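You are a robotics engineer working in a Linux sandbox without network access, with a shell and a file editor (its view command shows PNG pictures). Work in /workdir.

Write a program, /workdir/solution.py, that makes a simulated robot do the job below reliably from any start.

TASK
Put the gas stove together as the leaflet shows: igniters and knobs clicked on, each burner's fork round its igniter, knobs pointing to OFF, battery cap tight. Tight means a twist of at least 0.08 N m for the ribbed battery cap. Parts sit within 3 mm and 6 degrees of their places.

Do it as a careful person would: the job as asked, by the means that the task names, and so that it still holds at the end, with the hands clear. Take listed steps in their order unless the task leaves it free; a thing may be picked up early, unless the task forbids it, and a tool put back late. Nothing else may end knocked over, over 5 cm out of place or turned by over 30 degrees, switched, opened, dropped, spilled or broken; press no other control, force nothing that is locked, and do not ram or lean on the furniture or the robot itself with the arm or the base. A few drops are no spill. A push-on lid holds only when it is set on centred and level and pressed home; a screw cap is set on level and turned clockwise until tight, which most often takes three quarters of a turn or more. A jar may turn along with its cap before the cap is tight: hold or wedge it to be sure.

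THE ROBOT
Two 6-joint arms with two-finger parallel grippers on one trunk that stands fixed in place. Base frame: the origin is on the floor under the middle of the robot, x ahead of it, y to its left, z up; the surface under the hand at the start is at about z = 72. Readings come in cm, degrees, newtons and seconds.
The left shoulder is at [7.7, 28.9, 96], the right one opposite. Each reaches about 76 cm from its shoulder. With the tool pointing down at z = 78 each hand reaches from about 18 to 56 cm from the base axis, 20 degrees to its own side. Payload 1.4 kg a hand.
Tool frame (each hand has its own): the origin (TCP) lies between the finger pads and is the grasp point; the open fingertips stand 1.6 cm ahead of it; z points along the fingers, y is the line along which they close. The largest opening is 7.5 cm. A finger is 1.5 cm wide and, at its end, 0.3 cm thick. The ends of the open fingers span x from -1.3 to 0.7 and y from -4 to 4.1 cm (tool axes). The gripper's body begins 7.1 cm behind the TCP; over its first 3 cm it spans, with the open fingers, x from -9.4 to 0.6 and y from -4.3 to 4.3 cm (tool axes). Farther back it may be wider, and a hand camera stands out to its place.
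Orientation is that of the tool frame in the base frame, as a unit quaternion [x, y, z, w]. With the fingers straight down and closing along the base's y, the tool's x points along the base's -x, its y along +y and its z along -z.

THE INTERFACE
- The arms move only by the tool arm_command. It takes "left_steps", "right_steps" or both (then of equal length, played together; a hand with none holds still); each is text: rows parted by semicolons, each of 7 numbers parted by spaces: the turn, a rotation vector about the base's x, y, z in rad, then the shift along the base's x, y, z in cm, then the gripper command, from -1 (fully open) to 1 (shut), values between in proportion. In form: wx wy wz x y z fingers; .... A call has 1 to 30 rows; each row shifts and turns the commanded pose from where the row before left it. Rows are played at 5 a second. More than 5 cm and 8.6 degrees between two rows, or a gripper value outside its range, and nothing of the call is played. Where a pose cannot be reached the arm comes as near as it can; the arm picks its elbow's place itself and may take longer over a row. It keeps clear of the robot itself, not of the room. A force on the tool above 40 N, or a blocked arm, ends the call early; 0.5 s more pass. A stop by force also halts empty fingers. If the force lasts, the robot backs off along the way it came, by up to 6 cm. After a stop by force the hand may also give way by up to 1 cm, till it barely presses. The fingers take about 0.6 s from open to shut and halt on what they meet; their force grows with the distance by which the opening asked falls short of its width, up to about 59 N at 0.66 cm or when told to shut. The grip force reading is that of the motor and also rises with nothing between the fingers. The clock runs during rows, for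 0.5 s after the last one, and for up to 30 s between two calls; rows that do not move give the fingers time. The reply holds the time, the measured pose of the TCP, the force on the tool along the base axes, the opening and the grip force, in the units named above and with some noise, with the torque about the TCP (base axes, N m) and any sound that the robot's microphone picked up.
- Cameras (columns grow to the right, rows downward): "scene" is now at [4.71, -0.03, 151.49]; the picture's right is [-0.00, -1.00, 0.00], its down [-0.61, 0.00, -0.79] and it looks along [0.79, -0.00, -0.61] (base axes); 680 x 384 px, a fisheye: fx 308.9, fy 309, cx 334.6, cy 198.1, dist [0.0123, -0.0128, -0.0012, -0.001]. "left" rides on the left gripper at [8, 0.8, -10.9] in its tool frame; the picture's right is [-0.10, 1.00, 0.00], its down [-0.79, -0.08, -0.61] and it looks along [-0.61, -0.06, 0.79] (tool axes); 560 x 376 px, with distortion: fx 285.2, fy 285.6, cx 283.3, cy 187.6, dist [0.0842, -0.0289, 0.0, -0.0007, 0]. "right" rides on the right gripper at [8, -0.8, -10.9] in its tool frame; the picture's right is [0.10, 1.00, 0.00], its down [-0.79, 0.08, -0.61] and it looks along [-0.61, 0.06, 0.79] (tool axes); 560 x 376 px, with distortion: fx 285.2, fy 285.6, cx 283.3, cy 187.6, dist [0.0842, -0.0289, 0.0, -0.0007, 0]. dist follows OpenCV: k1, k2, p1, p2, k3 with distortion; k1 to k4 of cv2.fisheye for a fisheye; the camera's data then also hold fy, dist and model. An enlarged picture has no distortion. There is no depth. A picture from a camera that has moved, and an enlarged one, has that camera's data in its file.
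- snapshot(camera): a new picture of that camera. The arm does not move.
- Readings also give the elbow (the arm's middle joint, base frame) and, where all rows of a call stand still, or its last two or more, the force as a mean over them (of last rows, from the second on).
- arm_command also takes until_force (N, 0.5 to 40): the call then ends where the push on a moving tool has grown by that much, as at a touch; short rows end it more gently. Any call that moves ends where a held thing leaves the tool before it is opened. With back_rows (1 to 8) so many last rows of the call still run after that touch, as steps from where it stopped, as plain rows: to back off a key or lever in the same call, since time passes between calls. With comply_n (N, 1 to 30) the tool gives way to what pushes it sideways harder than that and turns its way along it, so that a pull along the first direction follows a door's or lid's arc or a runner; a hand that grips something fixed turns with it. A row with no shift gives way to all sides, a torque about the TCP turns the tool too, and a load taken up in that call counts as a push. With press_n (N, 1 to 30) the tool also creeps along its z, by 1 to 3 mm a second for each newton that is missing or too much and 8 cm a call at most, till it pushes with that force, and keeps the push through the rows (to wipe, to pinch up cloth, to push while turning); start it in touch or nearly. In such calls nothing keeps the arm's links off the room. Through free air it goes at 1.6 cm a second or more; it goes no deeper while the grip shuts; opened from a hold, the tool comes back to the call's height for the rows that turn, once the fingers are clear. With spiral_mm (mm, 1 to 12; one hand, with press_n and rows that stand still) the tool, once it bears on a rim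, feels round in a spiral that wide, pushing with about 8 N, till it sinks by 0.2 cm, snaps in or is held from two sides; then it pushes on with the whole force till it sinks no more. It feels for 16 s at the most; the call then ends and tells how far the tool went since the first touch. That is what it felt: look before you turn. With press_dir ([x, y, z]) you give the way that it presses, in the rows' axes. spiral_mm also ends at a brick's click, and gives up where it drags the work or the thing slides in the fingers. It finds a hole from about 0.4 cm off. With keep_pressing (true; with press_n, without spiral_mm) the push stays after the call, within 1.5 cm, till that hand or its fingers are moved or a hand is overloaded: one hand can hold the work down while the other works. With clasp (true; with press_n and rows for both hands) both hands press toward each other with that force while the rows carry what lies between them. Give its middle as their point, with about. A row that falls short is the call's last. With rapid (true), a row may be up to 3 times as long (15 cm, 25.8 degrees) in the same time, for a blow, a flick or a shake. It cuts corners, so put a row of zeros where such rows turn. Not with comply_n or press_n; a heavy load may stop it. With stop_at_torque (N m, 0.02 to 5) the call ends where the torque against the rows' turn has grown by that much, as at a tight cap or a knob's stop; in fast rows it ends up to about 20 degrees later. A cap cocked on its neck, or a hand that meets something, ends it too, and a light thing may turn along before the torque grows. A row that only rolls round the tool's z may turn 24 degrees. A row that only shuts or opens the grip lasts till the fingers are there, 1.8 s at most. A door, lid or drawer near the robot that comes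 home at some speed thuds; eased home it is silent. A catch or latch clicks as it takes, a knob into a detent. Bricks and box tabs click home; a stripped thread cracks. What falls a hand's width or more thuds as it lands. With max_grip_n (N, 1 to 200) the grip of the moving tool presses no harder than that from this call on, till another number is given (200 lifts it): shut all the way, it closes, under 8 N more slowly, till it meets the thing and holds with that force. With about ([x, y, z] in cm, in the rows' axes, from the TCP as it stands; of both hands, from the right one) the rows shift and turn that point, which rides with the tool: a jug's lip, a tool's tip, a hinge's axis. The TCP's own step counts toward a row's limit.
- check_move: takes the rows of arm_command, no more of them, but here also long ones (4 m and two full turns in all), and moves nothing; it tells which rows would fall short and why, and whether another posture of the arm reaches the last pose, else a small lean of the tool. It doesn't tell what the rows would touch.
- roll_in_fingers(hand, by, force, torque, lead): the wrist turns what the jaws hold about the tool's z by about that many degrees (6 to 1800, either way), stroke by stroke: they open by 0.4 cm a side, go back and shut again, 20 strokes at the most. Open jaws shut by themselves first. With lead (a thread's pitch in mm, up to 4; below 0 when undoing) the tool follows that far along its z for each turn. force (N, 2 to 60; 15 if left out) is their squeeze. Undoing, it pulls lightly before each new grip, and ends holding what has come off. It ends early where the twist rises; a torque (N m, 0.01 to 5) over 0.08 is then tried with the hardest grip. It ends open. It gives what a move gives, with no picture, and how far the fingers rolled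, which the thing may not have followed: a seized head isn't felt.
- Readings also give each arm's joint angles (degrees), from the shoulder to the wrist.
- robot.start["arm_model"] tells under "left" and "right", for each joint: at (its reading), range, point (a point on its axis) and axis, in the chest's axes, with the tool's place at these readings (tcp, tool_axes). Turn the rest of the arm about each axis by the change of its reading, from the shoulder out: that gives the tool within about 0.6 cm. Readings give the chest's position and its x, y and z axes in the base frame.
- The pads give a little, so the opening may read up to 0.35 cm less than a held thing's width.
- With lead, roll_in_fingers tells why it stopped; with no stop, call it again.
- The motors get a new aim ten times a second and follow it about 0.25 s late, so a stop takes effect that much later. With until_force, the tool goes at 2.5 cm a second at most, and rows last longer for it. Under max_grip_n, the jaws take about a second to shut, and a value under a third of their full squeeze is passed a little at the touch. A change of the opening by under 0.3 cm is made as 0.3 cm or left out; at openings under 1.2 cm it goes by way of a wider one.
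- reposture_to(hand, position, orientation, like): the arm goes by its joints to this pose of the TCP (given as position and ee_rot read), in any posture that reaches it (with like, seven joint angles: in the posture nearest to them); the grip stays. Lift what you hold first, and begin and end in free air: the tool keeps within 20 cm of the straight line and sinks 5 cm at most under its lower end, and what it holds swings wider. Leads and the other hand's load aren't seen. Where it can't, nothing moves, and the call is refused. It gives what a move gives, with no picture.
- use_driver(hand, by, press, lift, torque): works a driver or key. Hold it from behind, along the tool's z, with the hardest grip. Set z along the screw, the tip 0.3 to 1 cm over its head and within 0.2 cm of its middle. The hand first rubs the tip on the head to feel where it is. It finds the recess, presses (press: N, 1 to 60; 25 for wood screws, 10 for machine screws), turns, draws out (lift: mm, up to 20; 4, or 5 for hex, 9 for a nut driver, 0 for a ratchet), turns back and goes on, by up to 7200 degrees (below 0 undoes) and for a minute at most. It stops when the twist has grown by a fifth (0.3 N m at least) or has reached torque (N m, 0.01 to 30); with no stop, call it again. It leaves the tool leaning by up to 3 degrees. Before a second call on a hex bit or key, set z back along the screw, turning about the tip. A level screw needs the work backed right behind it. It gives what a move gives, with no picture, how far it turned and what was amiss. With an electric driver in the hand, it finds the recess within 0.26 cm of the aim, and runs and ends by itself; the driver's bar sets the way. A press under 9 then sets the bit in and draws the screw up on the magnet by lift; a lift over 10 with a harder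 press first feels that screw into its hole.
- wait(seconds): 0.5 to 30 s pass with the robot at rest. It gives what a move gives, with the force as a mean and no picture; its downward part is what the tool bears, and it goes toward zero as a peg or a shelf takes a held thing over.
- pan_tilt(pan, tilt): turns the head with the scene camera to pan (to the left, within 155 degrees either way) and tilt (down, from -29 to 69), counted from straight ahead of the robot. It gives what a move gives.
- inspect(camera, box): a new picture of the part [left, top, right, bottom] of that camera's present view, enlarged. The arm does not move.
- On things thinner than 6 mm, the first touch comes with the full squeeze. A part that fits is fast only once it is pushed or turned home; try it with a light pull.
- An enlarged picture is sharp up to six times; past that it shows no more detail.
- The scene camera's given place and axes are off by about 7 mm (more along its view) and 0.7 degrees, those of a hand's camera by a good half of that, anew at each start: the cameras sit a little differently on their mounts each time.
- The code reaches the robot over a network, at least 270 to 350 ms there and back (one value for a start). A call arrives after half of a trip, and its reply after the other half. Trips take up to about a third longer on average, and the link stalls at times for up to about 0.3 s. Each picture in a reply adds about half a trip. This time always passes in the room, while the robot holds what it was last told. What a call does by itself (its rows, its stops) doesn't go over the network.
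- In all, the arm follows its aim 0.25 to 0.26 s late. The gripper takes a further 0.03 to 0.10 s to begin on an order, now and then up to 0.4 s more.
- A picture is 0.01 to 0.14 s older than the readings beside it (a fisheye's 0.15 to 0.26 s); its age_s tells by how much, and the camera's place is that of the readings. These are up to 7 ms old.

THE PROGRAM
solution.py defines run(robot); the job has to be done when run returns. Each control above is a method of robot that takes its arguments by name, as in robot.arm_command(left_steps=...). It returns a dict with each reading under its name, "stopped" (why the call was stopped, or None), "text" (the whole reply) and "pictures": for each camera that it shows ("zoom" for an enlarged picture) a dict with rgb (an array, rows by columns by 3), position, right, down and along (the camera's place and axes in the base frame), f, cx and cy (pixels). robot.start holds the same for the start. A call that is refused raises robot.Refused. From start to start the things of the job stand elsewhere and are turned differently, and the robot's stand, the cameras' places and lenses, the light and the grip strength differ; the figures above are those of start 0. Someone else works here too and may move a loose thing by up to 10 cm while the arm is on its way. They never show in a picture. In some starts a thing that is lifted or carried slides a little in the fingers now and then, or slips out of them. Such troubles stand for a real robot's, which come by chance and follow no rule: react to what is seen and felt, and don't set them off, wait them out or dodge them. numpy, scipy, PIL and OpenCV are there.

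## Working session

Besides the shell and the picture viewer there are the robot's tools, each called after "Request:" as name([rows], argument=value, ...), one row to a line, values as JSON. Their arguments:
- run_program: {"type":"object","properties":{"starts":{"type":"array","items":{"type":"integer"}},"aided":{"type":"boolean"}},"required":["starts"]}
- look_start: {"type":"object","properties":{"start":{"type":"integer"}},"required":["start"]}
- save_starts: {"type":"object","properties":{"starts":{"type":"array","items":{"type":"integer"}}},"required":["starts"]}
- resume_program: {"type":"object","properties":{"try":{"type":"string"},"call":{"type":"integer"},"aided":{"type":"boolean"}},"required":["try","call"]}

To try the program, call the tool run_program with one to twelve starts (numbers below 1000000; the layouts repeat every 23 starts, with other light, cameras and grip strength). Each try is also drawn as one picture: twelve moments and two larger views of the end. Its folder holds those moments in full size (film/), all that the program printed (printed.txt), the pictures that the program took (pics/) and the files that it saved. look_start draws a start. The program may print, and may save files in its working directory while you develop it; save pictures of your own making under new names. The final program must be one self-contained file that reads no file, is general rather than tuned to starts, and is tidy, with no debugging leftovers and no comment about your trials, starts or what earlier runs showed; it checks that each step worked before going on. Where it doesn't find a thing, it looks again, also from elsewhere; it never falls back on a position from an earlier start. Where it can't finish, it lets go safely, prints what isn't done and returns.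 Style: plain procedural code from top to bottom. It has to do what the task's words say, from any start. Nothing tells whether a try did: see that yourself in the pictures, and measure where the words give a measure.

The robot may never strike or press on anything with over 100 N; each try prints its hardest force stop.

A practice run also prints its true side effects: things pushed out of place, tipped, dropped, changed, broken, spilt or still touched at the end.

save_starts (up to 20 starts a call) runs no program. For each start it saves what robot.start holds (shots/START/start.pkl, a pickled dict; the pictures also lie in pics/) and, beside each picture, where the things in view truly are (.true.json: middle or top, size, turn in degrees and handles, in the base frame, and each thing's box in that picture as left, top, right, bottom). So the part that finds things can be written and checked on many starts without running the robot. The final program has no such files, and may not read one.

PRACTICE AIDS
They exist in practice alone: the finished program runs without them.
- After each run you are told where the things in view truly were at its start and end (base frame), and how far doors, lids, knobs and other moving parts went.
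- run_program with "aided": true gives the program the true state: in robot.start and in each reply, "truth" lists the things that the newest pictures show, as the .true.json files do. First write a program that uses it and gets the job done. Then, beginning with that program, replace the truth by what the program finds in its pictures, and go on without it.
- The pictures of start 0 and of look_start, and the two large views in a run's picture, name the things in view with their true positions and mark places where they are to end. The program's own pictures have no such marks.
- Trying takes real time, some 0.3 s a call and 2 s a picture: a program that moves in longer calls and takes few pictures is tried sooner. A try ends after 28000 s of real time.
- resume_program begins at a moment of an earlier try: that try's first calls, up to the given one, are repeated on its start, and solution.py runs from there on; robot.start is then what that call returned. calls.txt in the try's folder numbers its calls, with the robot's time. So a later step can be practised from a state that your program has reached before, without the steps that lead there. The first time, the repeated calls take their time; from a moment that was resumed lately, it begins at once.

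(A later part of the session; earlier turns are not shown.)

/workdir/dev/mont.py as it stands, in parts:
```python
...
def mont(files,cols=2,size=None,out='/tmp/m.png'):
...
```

```bash
cd /workdir; ls; ls dev runs; cat dev/kin.py; cat dev/explib.py; cat dev/vis0.py
```

```text
dev
pics
runs
shots
solution.py
start0
dev:
ba.py
e1.py
e2.py
e3.py
e4.py
e5.py
e6.py
explib.py
kin.py
kin0.py
mk.sh
mont.py
stove_ba.py
vis0.py

runs:
002_start1
003_start0
004_start0
005_start0
006_start0
007_start0
008_start0
009_start0
009_start5
010_start0
import numpy as np
from scipy.spatial.transform import Rotation as Rot
UP=np.array([0,0,1.])
SIDE={'left':1,'right':-1}
L1,L2,L3,BEND=26.4,25.225,7.4,13.77
WRIST=np.array([-4.4,0,-16.63])
LOW=np.array([-148,-88,2,-88,2,-118.]);HIGH=np.array([173,118,175,88,178,118.])
def rot(axis,deg): return Rot.from_rotvec(np.radians(deg)*np.asarray(axis,float)).as_matrix()
def tool(yaw,tilt,side=0):
    return rot(UP,yaw)@rot([1,0,0],side)@rot([0,1,0],-tilt)@np.diag([-1.,1,-1])
def fk(h,q):
    s=SIDE[h];az=np.radians(-s*q[0]);e=np.array([np.cos(az),np.sin(az),0]);n=np.cross(UP,e)
    d=lambda a:np.sin(np.radians(a))*e+np.cos(np.radians(a))*UP
    W=np.array([6,30*s,96.])+2*e+L1*d(q[1])+L2*d(q[1]+q[2]-BEND)+L3*d(q[1]+q[2]+q[3])
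    u=d(q[1]+q[2]+q[3]);x0=np.cross(n,u)
    R=rot(x0,-s*(q[4]-90))@np.column_stack([x0,n,u])@rot(UP,-s*q[5])
    return W-R@WRIST,R
def ik(h,p,R):
    s=SIDE[h];W=p+R@WRIST-np.array([6,30*s,96.]);az=np.arctan2(W[1],W[0])
    e=np.array([np.cos(az),np.sin(az),0]);n=np.cross(UP,e);z=R[:,2]
    a3=np.arctan2(z@e,z[2])%(2*np.pi);u=np.sin(a3)*e+np.cos(a3)*UP
    q5=90+s*np.degrees(np.arcsin(np.clip(z@n,-1,1)));x0=np.cross(n,u)
    q6=-s*np.degrees(np.arctan2(R[:,0]@np.cross(z,x0),R[:,0]@x0))
    Q=W-L3*u-2*e;r,hh=Q@e,Q[2];D=np.hypot(r,hh);spare=L1+L2-D
    b=np.arccos(np.clip((D*D-L1**2-L2**2)/(2*L1*L2),-1,1))
    a1=np.arctan2(r,hh)-np.arctan2(L2*np.sin(b),L1+L2*np.cos(b))
    q2,q3=np.degrees(a1),np.degrees(b)+BEND
    return np.array([-s*np.degrees(az),q2,q3,np.degrees(a3)-q2-q3,q5,q6]),spare
def jac(h,q):
    p,R=fk(h,q);J=np.zeros((6,6))
    for j in range(6):
        p2,R2=fk(h,q+1e-3*np.eye(6)[j]);J[:3,j]=(p2-p)/np.radians(1e-3);J[3:,j]=Rot.from_matrix(R2@R.T).as_rotvec()/np.radians(1e-3)
    return J
import pickle,time
G={}
def setup(robot):
    G['robot']=robot;G['log']=[];G['r']=robot.start;G['cmd']={};G['grip']={};G['n']=0
    for h in SIDE:
        G['cmd'][h]=pose(h);G['grip'][h]=-1
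def call(name,**k):
    r=getattr(G['robot'],name)(**k);G['n']+=1
    G['log'].append((G['n'],name,k,{a:b for a,b in r.items() if a!='pictures'},{h:G['cmd'][h] for h in SIDE}))
    if 'left_position' in r: G['r']=r
    if r.get('pictures'):
        import cv2
        for c in r['pictures'].values():
            cv2.imwrite('c%03d.png'%G['n'],c['rgb'][...,::-1]);G['log'][-1][3]['cam']={a:b for a,b in c.items() if a!='rgb'};G['log'][-1][3]['state']={a:b for a,b in G['r'].items() if a!='pictures'}
    return r
def save(): pickle.dump(G['log'],open('log.pkl','wb'))
def pose(h): return np.array(G['r'][h+'_position']),Rot.from_quat(G['r'][h+'_ee_rot']).as_matrix()
def extra(r): return ' | '.join(l for l in r['text'].split('\n') if not any(l.startswith(a) for a in ('clock','left_','right_','chest','head','left joints','right joints')))
def show(h,tag=''):
    p,R=pose(h);c,C=G['cmd'][h];r=G['r']
    print(G['n'],tag,'t',r['clock'],'p',p,'p-c',(p-c).round(2),'rot',np.degrees(Rot.from_matrix(R@C.T).as_rotvec()).round(1),'F',r[h+'_wrist_force'],'T',r[h+'_wrist_torque'],'w',r[h+'_width'],r[h+'_grasp_force'],r['stopped'] or '',extra(r))
def rows(h,p,R,grip,step=3,turn=7,hold=0):
    c,C=G['cmd'][h];w=Rot.from_matrix(R@C.T).as_rotvec();d=p-c
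    n=max(1,int(np.ceil(max(np.linalg.norm(d)/step,np.degrees(np.linalg.norm(w))/turn))))
    return [np.r_[w/n,d/n,grip]]*n+[np.r_[np.zeros(6),grip]]*hold
def fmt(rs): return ';'.join(' '.join('%.5f'%v for v in r) for r in rs)
def go(h,p=None,R=None,grip=None,step=3,turn=7,hold=0,**k):
    c,C=G['cmd'][h];p=c if p is None else np.array(p,float);R=C if R is None else R
    if grip is not None:G['grip'][h]=grip
    rs=rows(h,p,R,G['grip'][h],step,turn,hold);G['cmd'][h]=(p,R)
    for i in range(0,len(rs),30): r=call('arm_command',**{h+'_steps':fmt(rs[i:i+30])},**k)
    return r
def goq(h,q,grip=None):
    q0=ik(h,*G['cmd'][h])[0];q=np.array(q,float);rs=[]
    if grip is not None:G['grip'][h]=grip
    for n in range(1,200):
        ps=[G['cmd'][h]]+[fk(h,q0+(q-q0)*(i+1)/n) for i in range(n)]
        rs=[np.r_[Rot.from_matrix(b[1]@a[1].T).as_rotvec(),b[0]-a[0],G['grip'][h]] for a,b in zip(ps,ps[1:])]
        if max(max(np.linalg.norm(r[:3])/.14,np.linalg.norm(r[3:6])/4) for r in rs)<1:break
    G['cmd'][h]=ps[-1]
    for i in range(0,len(rs),30): r=call('arm_command',**{h+'_steps':fmt(rs[i:i+30])})
    return r
def park(h): return goq(h,[-SIDE[h]*SIDE[h]*85,0,97,82,90,0])
def campose(h):
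    p,R=pose(h);s=SIDE[h]
    return p+R@np.array([8,.8*s,-10.9]),R@np.array([[-.1*s,1,0],[-.79,-.08*s,-.61],[-.61,-.06*s,.79]]).T
def zoom(h,X,size):
    import cv2
    if h=='scene':
        c=G['scene'];o=c['position'];M=np.array([c['right'],c['down'],c['along']]).T;v=M.T@(np.array(X)-o)
        uv=cv2.fisheye.projectPoints(v[None,None],np.zeros(3),np.zeros(3),np.array([[c['f'],0,c['cx']],[0,c['fy'],c['cy']],[0,0,1]]),c['dist'])[0].ravel();W,H=680,384
    else:
        o,M=campose(h);v=M.T@(np.array(X)-o);c=G['robot'].start['pictures'][h]
        uv=cv2.projectPoints(v[None],np.zeros(3),np.zeros(3),np.array([[c['f'],0,c['cx']],[0,c['fy'],c['cy']],[0,0,1]]),c['dist'])[0].ravel();W,H=560,376
    u=np.clip(uv[0],size/2,W-size/2);v=np.clip(uv[1],size/2,H-size/2)
    return call('inspect',camera=h,box=[int(u-size/2),int(v-size/2),int(u+size/2),int(v+size/2)])['pictures']['zoom']
def head(pan,tilt):
    call('pan_tilt',pan=pan,tilt=tilt);G['scene']=call('snapshot',camera='scene')['pictures']['scene']
def radial(h,X): return np.degrees(np.arctan2(X[1]-30*SIDE[h],X[0]-6))

def movej(h,p,R,grip=None):
    q,sp=ik(h,np.array(p,float),R)
    if sp<0 or (q<LOW).any() or (q>HIGH).any(): print('UNREACHABLE',h,p,q.round(),sp)
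    return goq(h,q,grip)
def look(h,X,tilt,dist,ray=20,dyaw=0):
    X=np.array(X,float);R=tool(radial(h,X)+dyaw,tilt)
    d=R@np.array([-np.sin(np.radians(ray)),0,np.cos(np.radians(ray))])
    p=X-d*dist-R@np.array([8,.8*SIDE[h],-10.9])
    return p,R
import numpy as np,cv2,json,pickle,glob
from scipy.spatial.transform import Rotation as Rot
def mkcam(c):
    M=np.array([c['right'],c['down'],c['along']],float).T;u,_,vt=np.linalg.svd(M)
    return dict(o=np.array(c['position'],float),M=u@vt,f=c['f'],fy=c.get('fy',c['f']),cx=c['cx'],cy=c['cy'],dist=c.get('dist'),model=c.get('model'),rgb=c.get('rgb'))
def loadpic(f):
    c=json.load(open(f[:-4]+'.json'));c['rgb']=cv2.imread(f)[...,::-1].copy();return mkcam(c)
_L={}
def log(run):
    if run not in _L:
        d=glob.glob(f'/workdir/runs/{run:03d}_*' if isinstance(run,int) else f'/workdir/runs/{run}')[0];_L[run]=(d,pickle.load(open(d+'/log.pkl','rb')))
    return _L[run]
def loadc(run,n):
    d,L=log(run);c=dict(L[n-1][3]['cam']);c['rgb']=cv2.imread(f'{d}/c{n:03d}.png')[...,::-1].copy();k=mkcam(c);k['state']=L[n-1][3]['state'];k['which']=L[n-1][2]['camera'];return k
def lens(c,v):
    z=np.maximum(v[...,2],1e-3);x,y=v[...,0]/z,v[...,1]/z;r2=x*x+y*y
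    if c['model']=='fisheye':
        k=c['dist'];r=np.sqrt(r2)+1e-12;t=np.arctan(r);t2=t*t;s=t*(1+t2*(k[0]+t2*(k[1]+t2*(k[2]+t2*k[3]))))/r;x,y=x*s,y*s
    elif c['model']=='radial':
        k=c['dist'];r2=np.minimum(r2,2.2);s=1+r2*(k[0]+r2*(k[1]+r2*k[4]))
        x,y=x*s+2*k[2]*x*y+k[3]*(r2+2*x*x),y*s+k[2]*(r2+2*y*y)+2*k[3]*x*y
    return np.stack([c['f']*x+c['cx'],c['fy']*y+c['cy']],-1)
def project(c,X): return lens(c,(np.asarray(X,float)-c['o'])@c['M'])
def ray(c,uv):
    uv=np.asarray(uv,float);t=np.stack([(uv[...,0]-c['cx'])/c['f'],(uv[...,1]-c['cy'])/c['fy']],-1);v=t.copy()
    if c['model']=='fisheye':
        r=np.linalg.norm(t,axis=-1,keepdims=True)+1e-12;a=r.copy();k=c['dist']
        for _ in range(6): a2=a*a;a=r/(1+a2*(k[0]+a2*(k[1]+a2*(k[2]+a2*k[3]))))
        v=t/r*np.tan(np.minimum(a,1.5))
    elif c['model']=='radial':
        for _ in range(8):
            v=v+(uv-lens(c,np.concatenate([v,np.ones_like(v[...,:1])],-1)))/[c['f'],c['fy']]*.9
    d=np.concatenate([v,np.ones_like(v[...,:1])],-1)@c['M'].T
    return d/np.linalg.norm(d,axis=-1,keepdims=True)
def onplane(c,uv,z):
    d=ray(c,uv);return c['o']+d*((z-c['o'][2])/d[...,2:3])
```

```bash
cd /workdir; cat dev/ba.py; cat dev/stove_ba.py; cat dev/mont.py; cat dev/mk.sh; cat dev/e4.py
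```

```text
from vis0 import *
from kin import *
from scipy.optimize import least_squares
from scipy.ndimage import map_coordinates
def circ(c,r,n=48,a0=0,a1=360):
    a=np.radians(np.linspace(a0,a1,n,endpoint=(a1-a0<360)));u=np.stack([np.cos(a),np.sin(a),0*a],-1)
    return np.array(c,float)+r*u,np.stack([-u[:,1],u[:,0],0*a],-1)
def seg(a,b,n=20):
    a,b=np.array(a,float),np.array(b,float);t=(np.arange(n)+.5)/n
    return a+t[:,None]*(b-a),np.tile((b-a)/np.linalg.norm(b-a),(n,1))
def limbs(c,r,z0,z1,eye,n=8):
    d=eye[:2]-np.array(c[:2]);a=np.arctan2(d[1],d[0]);b=np.arccos(min(r/np.linalg.norm(d),1));o=[]
    for s in (1,-1):
        p=np.array(c[:2])+r*np.array([np.cos(a+s*b),np.sin(a+s*b)]);o.append(seg([*p,z0],[*p,z1],n))
    return np.vstack([o[0][0],o[1][0]]),np.vstack([o[0][1],o[1][1]])
def arc(c,r,eye,near,n=24,half=70):
    d=eye[:2]-np.array(c[:2]);a=np.degrees(np.arctan2(d[1],d[0]))+(0 if near else 180)
    return circ(c,r,n,a-half,a+half)
def prep(c,s=.8):
    if 'g' not in c: c['g']=cv2.GaussianBlur(c['rgb'].astype(np.float32),(0,0),s)
    return c['g']
def search(c,uv,nv,rng,thr=2.):
    g=prep(c);t=np.arange(-rng-1,rng+1.01,.5);P=(uv[:,None]+t[None,:,None]*nv[:,None]).astype(np.float32)
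    S=cv2.remap(g,P[...,0],P[...,1],cv2.INTER_CUBIC,borderMode=cv2.BORDER_REPLICATE)
    D=np.linalg.norm(S[:,2:]-S[:,:-2],axis=-1);t=t[1:-1]
    pk=(D[:,1:-1]>=D[:,2:])&(D[:,1:-1]>D[:,:-2]);sc=np.where(pk,D[:,1:-1]*np.exp(-.5*(t[1:-1]/(rng*.6))**2),0)
    i=sc.argmax(1)+1;k=np.arange(len(uv));a,b,cc=D[k,i-1],D[k,i],D[k,i+1]
    off=t[i]+.25*(a-cc)/np.minimum(a-2*b+cc,-1e-6)
    H,W=g.shape[:2];ok=(sc.max(1)>thr)&(uv>3).all(1)&(uv[:,0]<W-4)&(uv[:,1]<H-4)
    return off,ok,b
def inv(T): return np.linalg.inv(T)
def mk(R,p): T=np.eye(4);T[:3,:3]=R;T[:3,3]=p;return T
def camT(c): return mk(c['M'],c['o'])
def dT(x,c=np.zeros(3)):
    R=Rot.from_rotvec(x[:3]).as_matrix();return mk(R,x[3:]+c-R@c)
def pr(c,T,P): return lens(c,P@T[:3,:3].T+T[:3,3])
def bundle(model,par,free,views,rngs=(8,5,3,2,2),prior={},fixpose=(),verbose=True):
    """views: list of [cam, T (object in camera)]"""
    for rng in rngs:
        obs=[]
        for c,T in views:
            eye=inv(T)[:3,3];cur=model(par,eye,c);P=np.vstack([a[1][0] for a in cur]);D=np.vstack([a[1][1] for a in cur])
            vis=np.concatenate([np.broadcast_to(a[2] if len(a)>2 else True,len(a[1][0])) for a in cur])
            uv=pr(c,T,P);tg=pr(c,T,P+.01*D)-uv;tg/=np.linalg.norm(tg,axis=1,keepdims=True)+1e-12;nv=np.stack([-tg[:,1],tg[:,0]],1)
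            off,ok,_=search(c,uv,nv,rng);ok&=vis&((P@T[2,:3]+T[2,3])>3)
            if 'mask' in c:
                i=np.clip(uv.round().astype(int),0,[c['mask'].shape[1]-1,c['mask'].shape[0]-1]);ok&=c['mask'][i[:,1],i[:,0]]==0
            obs.append((uv+off[:,None]*nv,nv,ok,eye,np.concatenate([[a[0]]*len(a[1][0]) for a in cur])))
        nf=len(free)
        def res1(k,pp,x):
            c,T=views[k];q,nv,ok,eye,_=obs[k];P=np.vstack([a[1][0] for a in model(pp,eye,c)])
            return ((pr(c,T@dT(x),P[ok])-q[ok])*nv[ok]).sum(1)
        x=np.zeros(nf+6*len(views));x[:nf]=[par[k] for k in free]
        for it in range(4):
            pp={**par,**dict(zip(free,x))};Js=[];rs=[]
            for k in range(len(views)):
                xs=x[nf+6*k:nf+6*k+6];r=res1(k,pp,xs);J=np.zeros((len(r),len(x)))
                for j,f in enumerate(free): J[:,j]=(res1(k,{**pp,f:pp[f]+1e-4},xs)-r)/1e-4
                for j in range(6):
                    if k not in fixpose: J[:,nf+6*k+j]=(res1(k,pp,xs+1e-5*np.eye(6)[j])-r)/1e-5
                Js.append(J);rs.append(r)
            J=np.vstack(Js);r=np.concatenate(rs);w=1/(1+(r/(rng*.25))**2)
            A=J.T@(J*w[:,None])+1e-3*np.eye(len(x));b=J.T@(w*r)
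            for j,f in enumerate(free):
                m,s=prior.get(f,(par[f],.3));A[j,j]+=1/s**2;b[j]+=(x[j]-m)/s**2
            x-=np.linalg.solve(A,b)
        par.update(zip(free,x));sd=np.sqrt(np.diag(np.linalg.inv(A)))*.3
        for k in range(len(views)): views[k][1]=views[k][1]@dT(x[nf+6*k:nf+6*k+6])
    if verbose:
        print('rms',[(len(a),round(float(np.median(np.abs(a))*1.48),2)) for a in rs])
        print({f:'%.3f(%.3f)'%(par[f],sd[j]) for j,f in enumerate(free)})
    return obs,rs
def draw(model,par,c,T,k=2):
    im=cv2.resize(c['rgb'][...,::-1],None,fx=k,fy=k,interpolation=cv2.INTER_CUBIC)
    for a in model(par,inv(T)[:3,3],c):
        P=a[1][0];v=np.broadcast_to(a[2] if len(a)>2 else True,len(P))&((P@T[2,:3]+T[2,3])>3)
        for u in pr(c,T,P[v]):
            if np.abs(u).max()<5000: cv2.circle(im,tuple(((u+.5)*k-.5).round().astype(int).tolist()),1,(255,0,255),-1)
    return im
def fingermask(c,margin=.6):
    if c.get('which','scene')=='scene':return
    h=c['which'];st=c['state'];w=st[h+'_width']/2;p=np.array(st[h+'_position']);R=Rot.from_quat(st[h+'_ee_rot']).as_matrix();m=np.zeros(c['rgb'].shape[:2],np.uint8);g=margin
    hulls=[[[x,s*(w+y),z] for x,y,z in ((.3+g,-g,1.8+g),(.3+g,.3+g,1.8+g),(-1-g,-g,1.8+g),(-1-g,.3+g,1.8+g),(.5+g,-g,-6),(.5+g,2.6+g,-5),(-10,-g,-4),(-10,2.8+g,-4),(-4,-g,-1.5),(-4,2.4+g,-2))] for s in (1,-1)]
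    hulls.append([[x,y,z] for x in (-10,.6) for y in (-6,6) for z in (-5.3,-8)])
    for H in hulls:
        H=np.array(H)@R.T+p;E=np.concatenate([H[i]+np.linspace(0,1,6)[:,None]*(H[j]-H[i]) for i in range(len(H)) for j in range(i)])
        cv2.fillConvexPoly(m,cv2.convexHull(np.clip(project(c,E),-5000,5000).astype(np.int32)),1)
    c['mask']=m
def grab(model,par,c,T,rngs=(30,20,12,8,5,3)):
    v=[[c,T]];bundle(model,par,[],v,rngs,verbose=False);return v[0]
def pnp(c,X,uv):
    d=ray(c,np.array(uv,float))@c['M'];ok,r,t=cv2.solvePnP(np.array(X,float),d[:,:2]/d[:,2:],np.eye(3),None,flags=cv2.SOLVEPNP_SQPNP)
    return mk(cv2.Rodrigues(r)[0],t.ravel())
def edgemaps(c,blur):
    g=prep(c,);gx=cv2.Sobel(g,cv2.CV_32F,1,0)/8;gy=cv2.Sobel(g,cv2.CV_32F,0,1)/8
    a,b,d=(gx*gx).sum(2),(gx*gy).sum(2),(gy*gy).sum(2);m=np.sqrt(a+d);th=.5*np.arctan2(2*b,a-d);m=m/(m+12)
    if 'mask' in c:m=np.where(c['mask']>0,.05,m)
    E=[cv2.GaussianBlur(cv2.dilate((m*np.cos(th-k*np.pi/8)**8).astype(np.float32),np.ones((3,3))),(0,0),blur) for k in range(8)]
    return np.array(E)
def coarse(model,par,c,T,centre,srot=3.,spos=.5,n=4000,seed=0):
    rg=np.random.default_rng(seed);cur=model(par,inv(T)[:3,3],c);P=np.vstack([a[1][0] for a in cur]);D=np.vstack([a[1][1] for a in cur])
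    vis=np.concatenate([np.broadcast_to(a[2] if len(a)>2 else True,len(a[1][0])) for a in cur]);P,D=P[vis],D[vis]
    uv=pr(c,T,P);tg=pr(c,T,P+.01*D)-uv;k=np.round(np.arctan2(tg[:,0],-tg[:,1])/(np.pi/8)).astype(int)%8
    V=P@T[:3,:3].T+T[:3,3]-centre;H,W=c['rgb'].shape[:2];sd=np.r_[[np.radians(srot)]*3,[spos]*3];X=rg.normal(size=(n,6))*sd
    for blur,shr in ((4,.3),(3,.15),(2,.07),(1.2,.03),(1.,0)):
        E=edgemaps(c,blur*max(1,c['f']/400));Rm=Rot.from_rotvec(X[:,:3]).as_matrix()
        u=lens(c,np.einsum('nij,mj->nmi',Rm,V)+centre+X[:,None,3:]).round().astype(int);ins=(u>=0).all(2)&(u[...,0]<W)&(u[...,1]<H)
        s=np.where(ins,E[k,u[...,1].clip(0,H-1),u[...,0].clip(0,W-1)],.05).mean(1);best=X[np.argsort(-s)[:20]]
        X=np.vstack([best,np.repeat(best,60,0)+rg.normal(size=(1200,6))*sd*shr])
    return dT(best[0],centre)@T
from ba import *
par=dict(H=6.,W=20.38,D=13.,bu=10.,bv=3.72,rw=5.97,fo=5.55,fr=.785,fi=.45,fh=.445,mz=4.96,mr=1.61,mi=.95,iz=4.57,iL=3.77,iS=3.17,ir=.805,ii=.34,ku=10.,kv=-8.085,kr=1.44,kh=.75,sr=.3,br=1.035,bi=.75,bh=.74,fz=3.)
def model(p,eye,c=None):
    o=[];H=p['H']
    def well(P,cx):
        t=(H-P[:,2])/(eye[2]-P[:,2]);Q=P+t[:,None]*(eye-P);return np.hypot(Q[:,0]-cx,Q[:,1]-p['bv'])<p['rw']-.15
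    for s in (-1,1):
        cx=s*p['bu'];o.append(('well',circ([cx,p['bv'],H],p['rw'],72)))
        a=arc([cx,p['bv'],p['fz']],p['rw'],eye,False,half=50);o.append(('floor',a,well(a[0],cx)))
        for a in (-1,1):
            for b in (-1,1):
                f=[cx+a*p['fo'],p['bv']+b*p['fo']]
                o.append(('foot',arc([*f,H],p['fr'],eye,True,8,55)));o.append(('foott',arc([*f,H+p['fh']],p['fr'],eye,False,8,55)));o.append(('footl',limbs(f,p['fr'],H+.15,H+p['fh']-.15,eye,2)))
        a=circ([cx,p['bv'],p['mz']],p['mr'],32);o.append(('mo',a,well(a[0],cx)))
        a=circ([cx,p['bv'],p['mz']-.15],p['mi'],24);o.append(('mi',a,well(a[0],cx)))
        iv=p['bv']-p['iL' if s<0 else 'iS']
        a=circ([cx,iv,p['iz']],p['ir'],20);o.append(('io',a,well(a[0],cx)))
        a=circ([cx,iv,p['iz']-.1],p['ii'],12);o.append(('ii',a,well(a[0],cx)))
        k=[s*p['ku'],p['kv']]
        o.append(('boss',arc([*k,H+p['kh']],p['kr'],eye,False,16,70)))
        o.append(('stem',limbs(k,p['sr'],H+1.,H+1.6,eye,4)))
        if s*eye[0]<p['W']:o.append(('side',seg([s*p['W'],-12,H-.1],[s*p['W'],12,H-.1],24)))
    o.append(('back',seg([-19,p['D'],H-.1],[19,p['D'],H-.1],30)))
    k=[0,p['kv']]
    o.append(('bat',arc([*k,H],p['br'],eye,True,12,60)));o.append(('batt',arc([*k,H+p['bh']],p['br'],eye,False,12,60)));o.append(('batl',limbs(k,p['br'],H+.2,H+p['bh']-.2,eye,4)))
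    return o
if __name__=='__main__':
    from mont import mont
    Rs=rot(UP,-85);S=mk(Rs,np.array([61.2,4.7,72])+Rs@[-1.15,0,0])
    views=[]
    for f in ('003_start0/pics/009_zoom','004_start0/pics/006_zoom','004_start0/pics/007_zoom'):
        c=loadpic('/workdir/runs/'+f+'.png');views.append(grab(model,par,c,inv(camT(c))@mk(np.eye(3),[.7,.3,0])@S,(12,8,5,3)))
    bundle(model,par,['W','bv','rw','fo','fr','mr','mi','ir','iL','iS','kv','kr','br','fz','mz','iz','bu','ku'],views,(5,4,3,2))
    for run,n in ((6,4),(6,10),(6,17),(5,69),(5,103),(5,107),(5,99),(5,65)):
        c=loadc(run,n);fingermask(c);T0=inv(camT(c))@S;v=grab(model,par,c,T0);views.append(v)
        E=S@inv(v[1])@inv(camT(c));h=c['which'];p=np.array(c['state'][h+'_position'])
        print(run,n,h,'rot',np.degrees(Rot.from_matrix(E[:3,:3]).as_rotvec()).round(1),'tcp',(E[:3,:3]@p+E[:3,3]-p).round(2))
    mont([draw(model,par,c,T,1) for c,T in views[2:]],3)
    pickle.dump((par,[v[1] for v in views]),open('/tmp/ba.pkl','wb'))
import sys,cv2,numpy as np,glob
def mont(files,cols=2,size=None,out='/tmp/m.png'):
    ims=[cv2.imread(f) if isinstance(f,str) else f for f in files]
    if size: ims=[cv2.resize(i,(size,int(size*i.shape[0]/i.shape[1])),interpolation=cv2.INTER_AREA) for i in ims]
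    H=max(i.shape[0] for i in ims);W=max(i.shape[1] for i in ims)
    M=np.zeros((H*((len(ims)+cols-1)//cols),W*cols,3),np.uint8)
    for k,i in enumerate(ims):
        y,x=k//cols*H,k%cols*W;M[y:y+i.shape[0],x:x+i.shape[1]]=i
        if isinstance(files[k],str): cv2.putText(M,files[k].split('/')[-1][:-4],(x+4,y+16),0,.5,(0,255,255),1)
    cv2.imwrite(out,M)
if __name__=='__main__':
    run,cols,size=sys.argv[1],int(sys.argv[2]),int(sys.argv[3])
    d=glob.glob(f'/workdir/runs/{int(run):03d}_*')[0]
    mont([f'{d}/c{int(n):03d}.png' for n in sys.argv[4:]],cols,size)
#!/bin/bash
cd /workdir/dev; for f in "$@"; do sed -e '/^from \(vis0\|kin\|ba\|stove_ba\|mont\) import/d' -e "/^if __name__=='__main__':/,\$d" $f; done > ../solution.py
def st():
    r=call('snapshot',camera='scene')
    print('   stove',[(t['centre'],t['yaw'],t['tilt']) for t in r['truth'] if 'gas stove' in t['name']])
def servo(h,p,R,n=3):
    for i in range(n):
        go(h,G['cmd'][h][0]+(p-pose(h)[0]),R,hold=1)
def see(h,S):
    c=mkcam(call('snapshot',camera=h)['pictures'][h]);c['which']=h;c['state']=G['r'];fingermask(c);p=pose(h)[0]
    T=coarse(model,par,c,inv(camT(c))@S,(p-c['o'])@c['M'],n=2500);T=grab(model,par,c,T,(5,3,2))[1]
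    return camT(c)@T
def both(tg,grip,step=.5):
    rs={h:rows(h,*tg[h],grip,step) for h in SIDE};n=max(map(len,rs.values()))
    for h in SIDE:
        t=np.sum(rs[h],0)/n;t[6]=grip;rs[h]=[t]*n;G['cmd'][h]=tg[h];G['grip'][h]=grip
    call('arm_command',left_steps=fmt(rs['left']),right_steps=fmt(rs['right']))
def run(robot):
    setup(robot)
    Rs=rot(UP,-85);S=mk(Rs,np.array([61.2,4.7,72])+Rs@[-1.15,0,0]);tg={}
    head(0,50)
    for h in SIDE:
        b=np.array([-10.*SIDE[h],-8.085,6.15,1]);X=(S@b)[:3]
        R=tool(radial(h,X)*.7,30)
        movej(h,X+[-1,0,7],R,-0.3);go(h,hold=1)
        S2=see(h,S);p=(S2@b)[:3]-R@[-.2,0,1.6];print(h,X,p)
        go(h,p+[0,0,2],R);servo(h,p+[0,0,2],R,2);servo(h,p,R,2);show(h)
        go(h,grip=1);show(h,'shut');call('snapshot',camera=h);tg[h]=pose(h)
    for i in range(12):
        new={}
        for h in SIDE:
            c,C=G['cmd'][h];p,R=pose(h);dR=Rot.from_matrix(tg[h][1]@R.T).as_rotvec()
            new[h]=(c+[-1.5,0,.8*(i<4)],Rot.from_rotvec(dR*.8).as_matrix()@C)
        both(new,1);show('left');show('right');st()
        if G['r']['stopped'] or G['r']['left_width']<1 or G['r']['right_width']<1 or pose('left')[0][0]<tg['left'][0][0]-6.5:break
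    both({h:pose(h) for h in SIDE},1,2);both({h:G['cmd'][h] for h in SIDE},-.3)
    both({h:(G['cmd'][h][0]+[0,0,8],G['cmd'][h][1]) for h in SIDE},-.3,2);st()
    save()
```

View /workdir/start0/pics/000_scene.png

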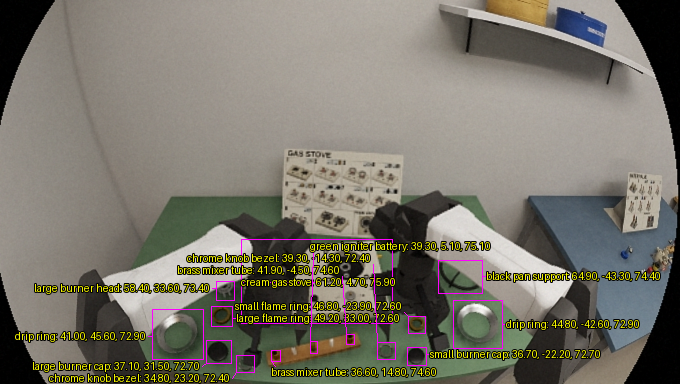

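```bash
cd /workdir; ls runs/004_start0/pics runs/003_start0/pics | head -60; cd dev; python3 mont.py 5 4 350 18 76 22 26 30 34 38 42 46 50 54 58 62 66 96 70
```

```text
runs/003_start0/pics:
000_left.json
000_left.png
000_right.json
000_right.png
000_scene.json
000_scene.png
003_scene.json
003_scene.png
004_zoom.json
004_zoom.png
005_zoom.json
005_zoom.png
006_zoom.json
006_zoom.png
007_zoom.json
007_zoom.png
008_zoom.json
008_zoom.png
009_zoom.json
009_zoom.png

runs/004_start0/pics:
000_left.json
000_left.png
000_right.json
000_right.png
000_scene.json
000_scene.png
005_scene.json
005_scene.png
006_zoom.json
006_zoom.png
007_zoom.json
007_zoom.png
008_zoom.json
008_zoom.png
009_zoom.json
009_zoom.png
010_zoom.json
010_zoom.png
011_zoom.json
011_zoom.png
012_zoom.json
012_zoom.png
013_zoom.json
013_zoom.png
014_zoom.json
014_zoom.png
015_zoom.json
015_zoom.png
017_zoom.json
017_zoom.png
052_right.json
052_right.png
056_scene.json
056_scene.png
057_zoom.json
057_zoom.png
```

View /tmp/m.png

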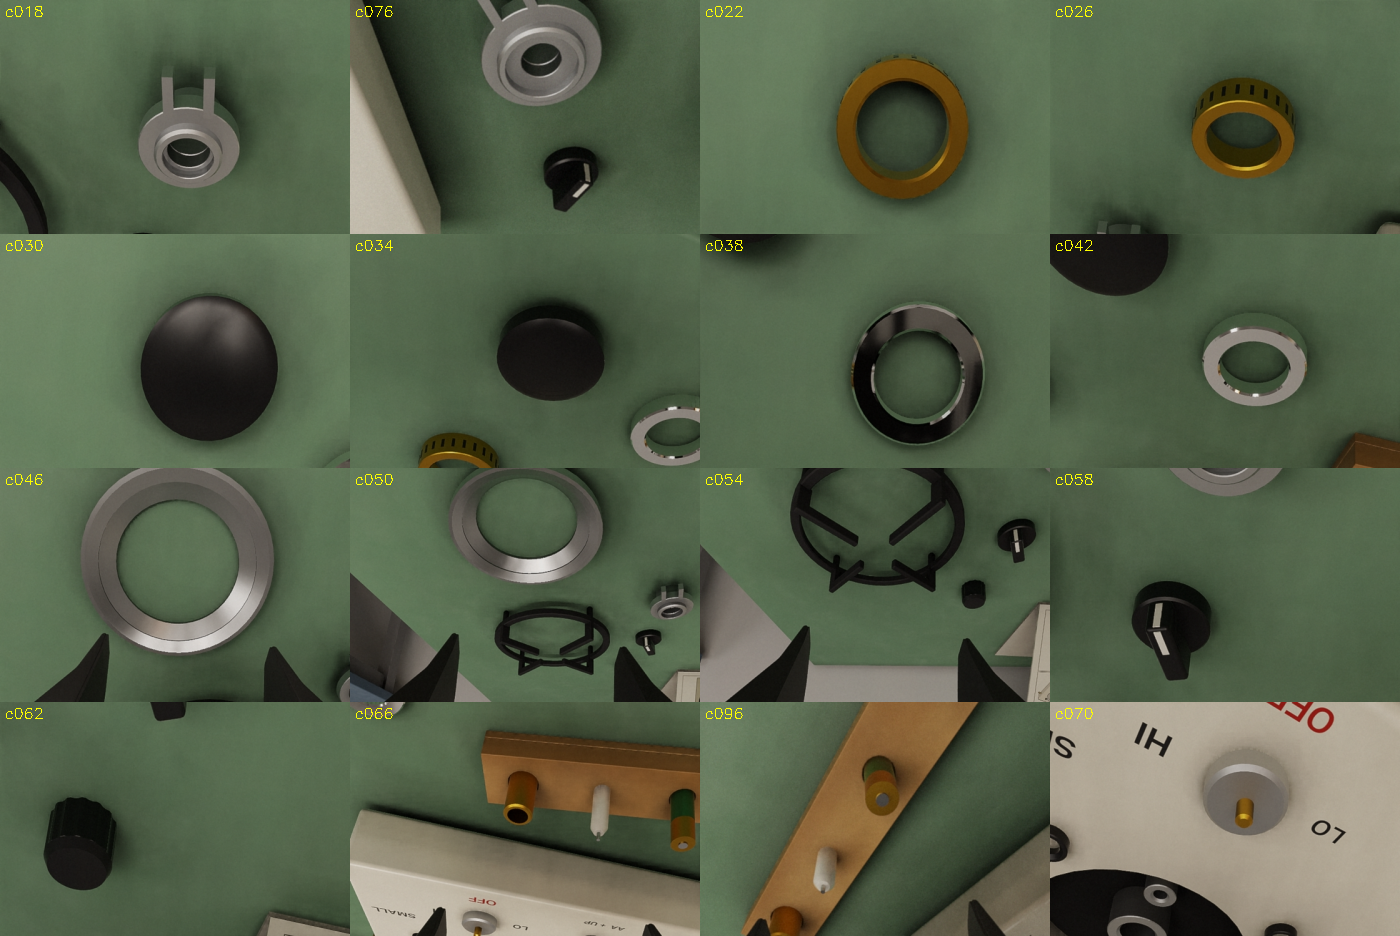

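```bash
cd /workdir/dev; python3 -c "
from mont import mont
d='/workdir/runs/004_start0/pics/'
mont([d+'005_scene.png',d+'006_zoom.png',d+'007_zoom.png',d+'008_zoom.png'],2,680)"; cat /workdir/shots/0/pics/000_scene.true.json | head -c 3000
```

```text
{"time_s": 0.0, "things": [{"name": "cream gas stove", "centre": [61.2, 4.7, 75.9], "size": [43.3, 26.0, 7.9], "yaw": -85.0, "tilt": 0, "foot_top_z": [72.0, 79.9], "box": [241, 239, 392, 323]}, {"name": "brass mixer tube", "centre": [36.6, 14.8, 74.6], "size": [1.8, 1.8, 4.0], "yaw": -75.0, "tilt": 0, "foot_top_z": [72.6, 76.6], "box": [271, 350, 280, 361]}, {"name": "drip ring", "centre": [41.0, 45.6, 72.9], "size": [13.6, 13.6, 1.8], "yaw": -88.0, "tilt": 0, "foot_top_z": [72.0, 73.8], "box": [152, 309, 203, 359]}, {"name": "large burner head", "centre": [58.4, 33.6, 73.4], "size": [5.8, 7.2, 2.8], "yaw": -64.0, "tilt": 0, "foot_top_z": [72.0, 74.8], "box": [216, 281, 234, 300]}, {"name": "large flame ring", "centre": [49.2, 33.0, 72.6], "size": [5.7, 5.7, 1.3], "yaw": -89.0, "tilt": 0, "foot_top_z": [72.0, 73.3], "box": [211, 306, 232, 326]}, {"name": "large burner cap", "centre": [37.1, 31.5, 72.7], "size": [5.9, 5.9, 1.5], "yaw": -92.0, "tilt": 0, "foot_top_z": [72.0, 73.5], "box": [206, 340, 231, 363]}, {"name": "black pan support", "centre": [62.6, 52.5, 74.4], "size": [16.6, 16.6, 4.9], "yaw": -97.0, "tilt": 0, "foot_top_z": [72.0, 76.9]}, {"name": "chrome knob bezel", "centre": [34.8, 23.2, 72.4], "size": [4.6, 4.6, 0.8], "yaw": -78.0, "tilt": 0, "foot_top_z": [72.0, 72.8], "box": [236, 355, 254, 372]}, {"name": "brass mixer tube", "centre": [41.9, -4.5, 74.6], "size": [1.8, 1.8, 4.0], "yaw": -75.0, "tilt": 0, "foot_top_z": [72.6, 76.6], "box": [346, 334, 354, 344]}, {"name": "drip ring", "centre": [44.8, -42.6,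 72.9], "size": [13.6, 13.6, 1.8], "yaw": -107.0, "tilt": 0, "foot_top_z": [72.0, 73.8], "box": [453, 300, 502, 348]}, {"name": "small burner head", "centre": [56.9, -28.3, 73.4], "size": [4.6, 6.0, 2.8], "yaw": -82.0, "tilt": 0, "foot_top_z": [72.0, 74.8]}, {"name": "small flame ring", "centre": [46.8, -23.9, 72.6], "size": [4.5, 4.5, 1.3], "yaw": -99.0, "tilt": 0, "foot_top_z": [72.0, 73.3], "box": [408, 316, 425, 333]}, {"name": "small burner cap", "centre": [36.7, -22.2, 72.7], "size": [4.7, 4.7, 1.5], "yaw": -84.0, "tilt": 0, "foot_top_z": [72.0, 73.5], "box": [407, 347, 426, 365]}, {"name": "black pan support", "centre": [64.9, -43.3, 74.4], "size": [16.6, 16.6, 4.9], "yaw": -92.0, "tilt": 0, "foot_top_z": [72.0, 76.9], "box": [438, 260, 482, 293]}, {"name": "chrome knob bezel", "centre": [39.3, -14.3, 72.4], "size": [4.6, 4.6, 0.8], "yaw": -102.0, "tilt": 0, "foot_top_z": [72.0, 72.8], "box": [377, 342, 395, 359]}, {"name": "green igniter battery", "centre": [39.3, 5.1, 75.1], "size": [1.4, 1.4, 5.0], "yaw": -75.0, "tilt": 0, "foot_top_z": [72.6, 77.6], "box": [310, 341, 317, 353]}]}
```

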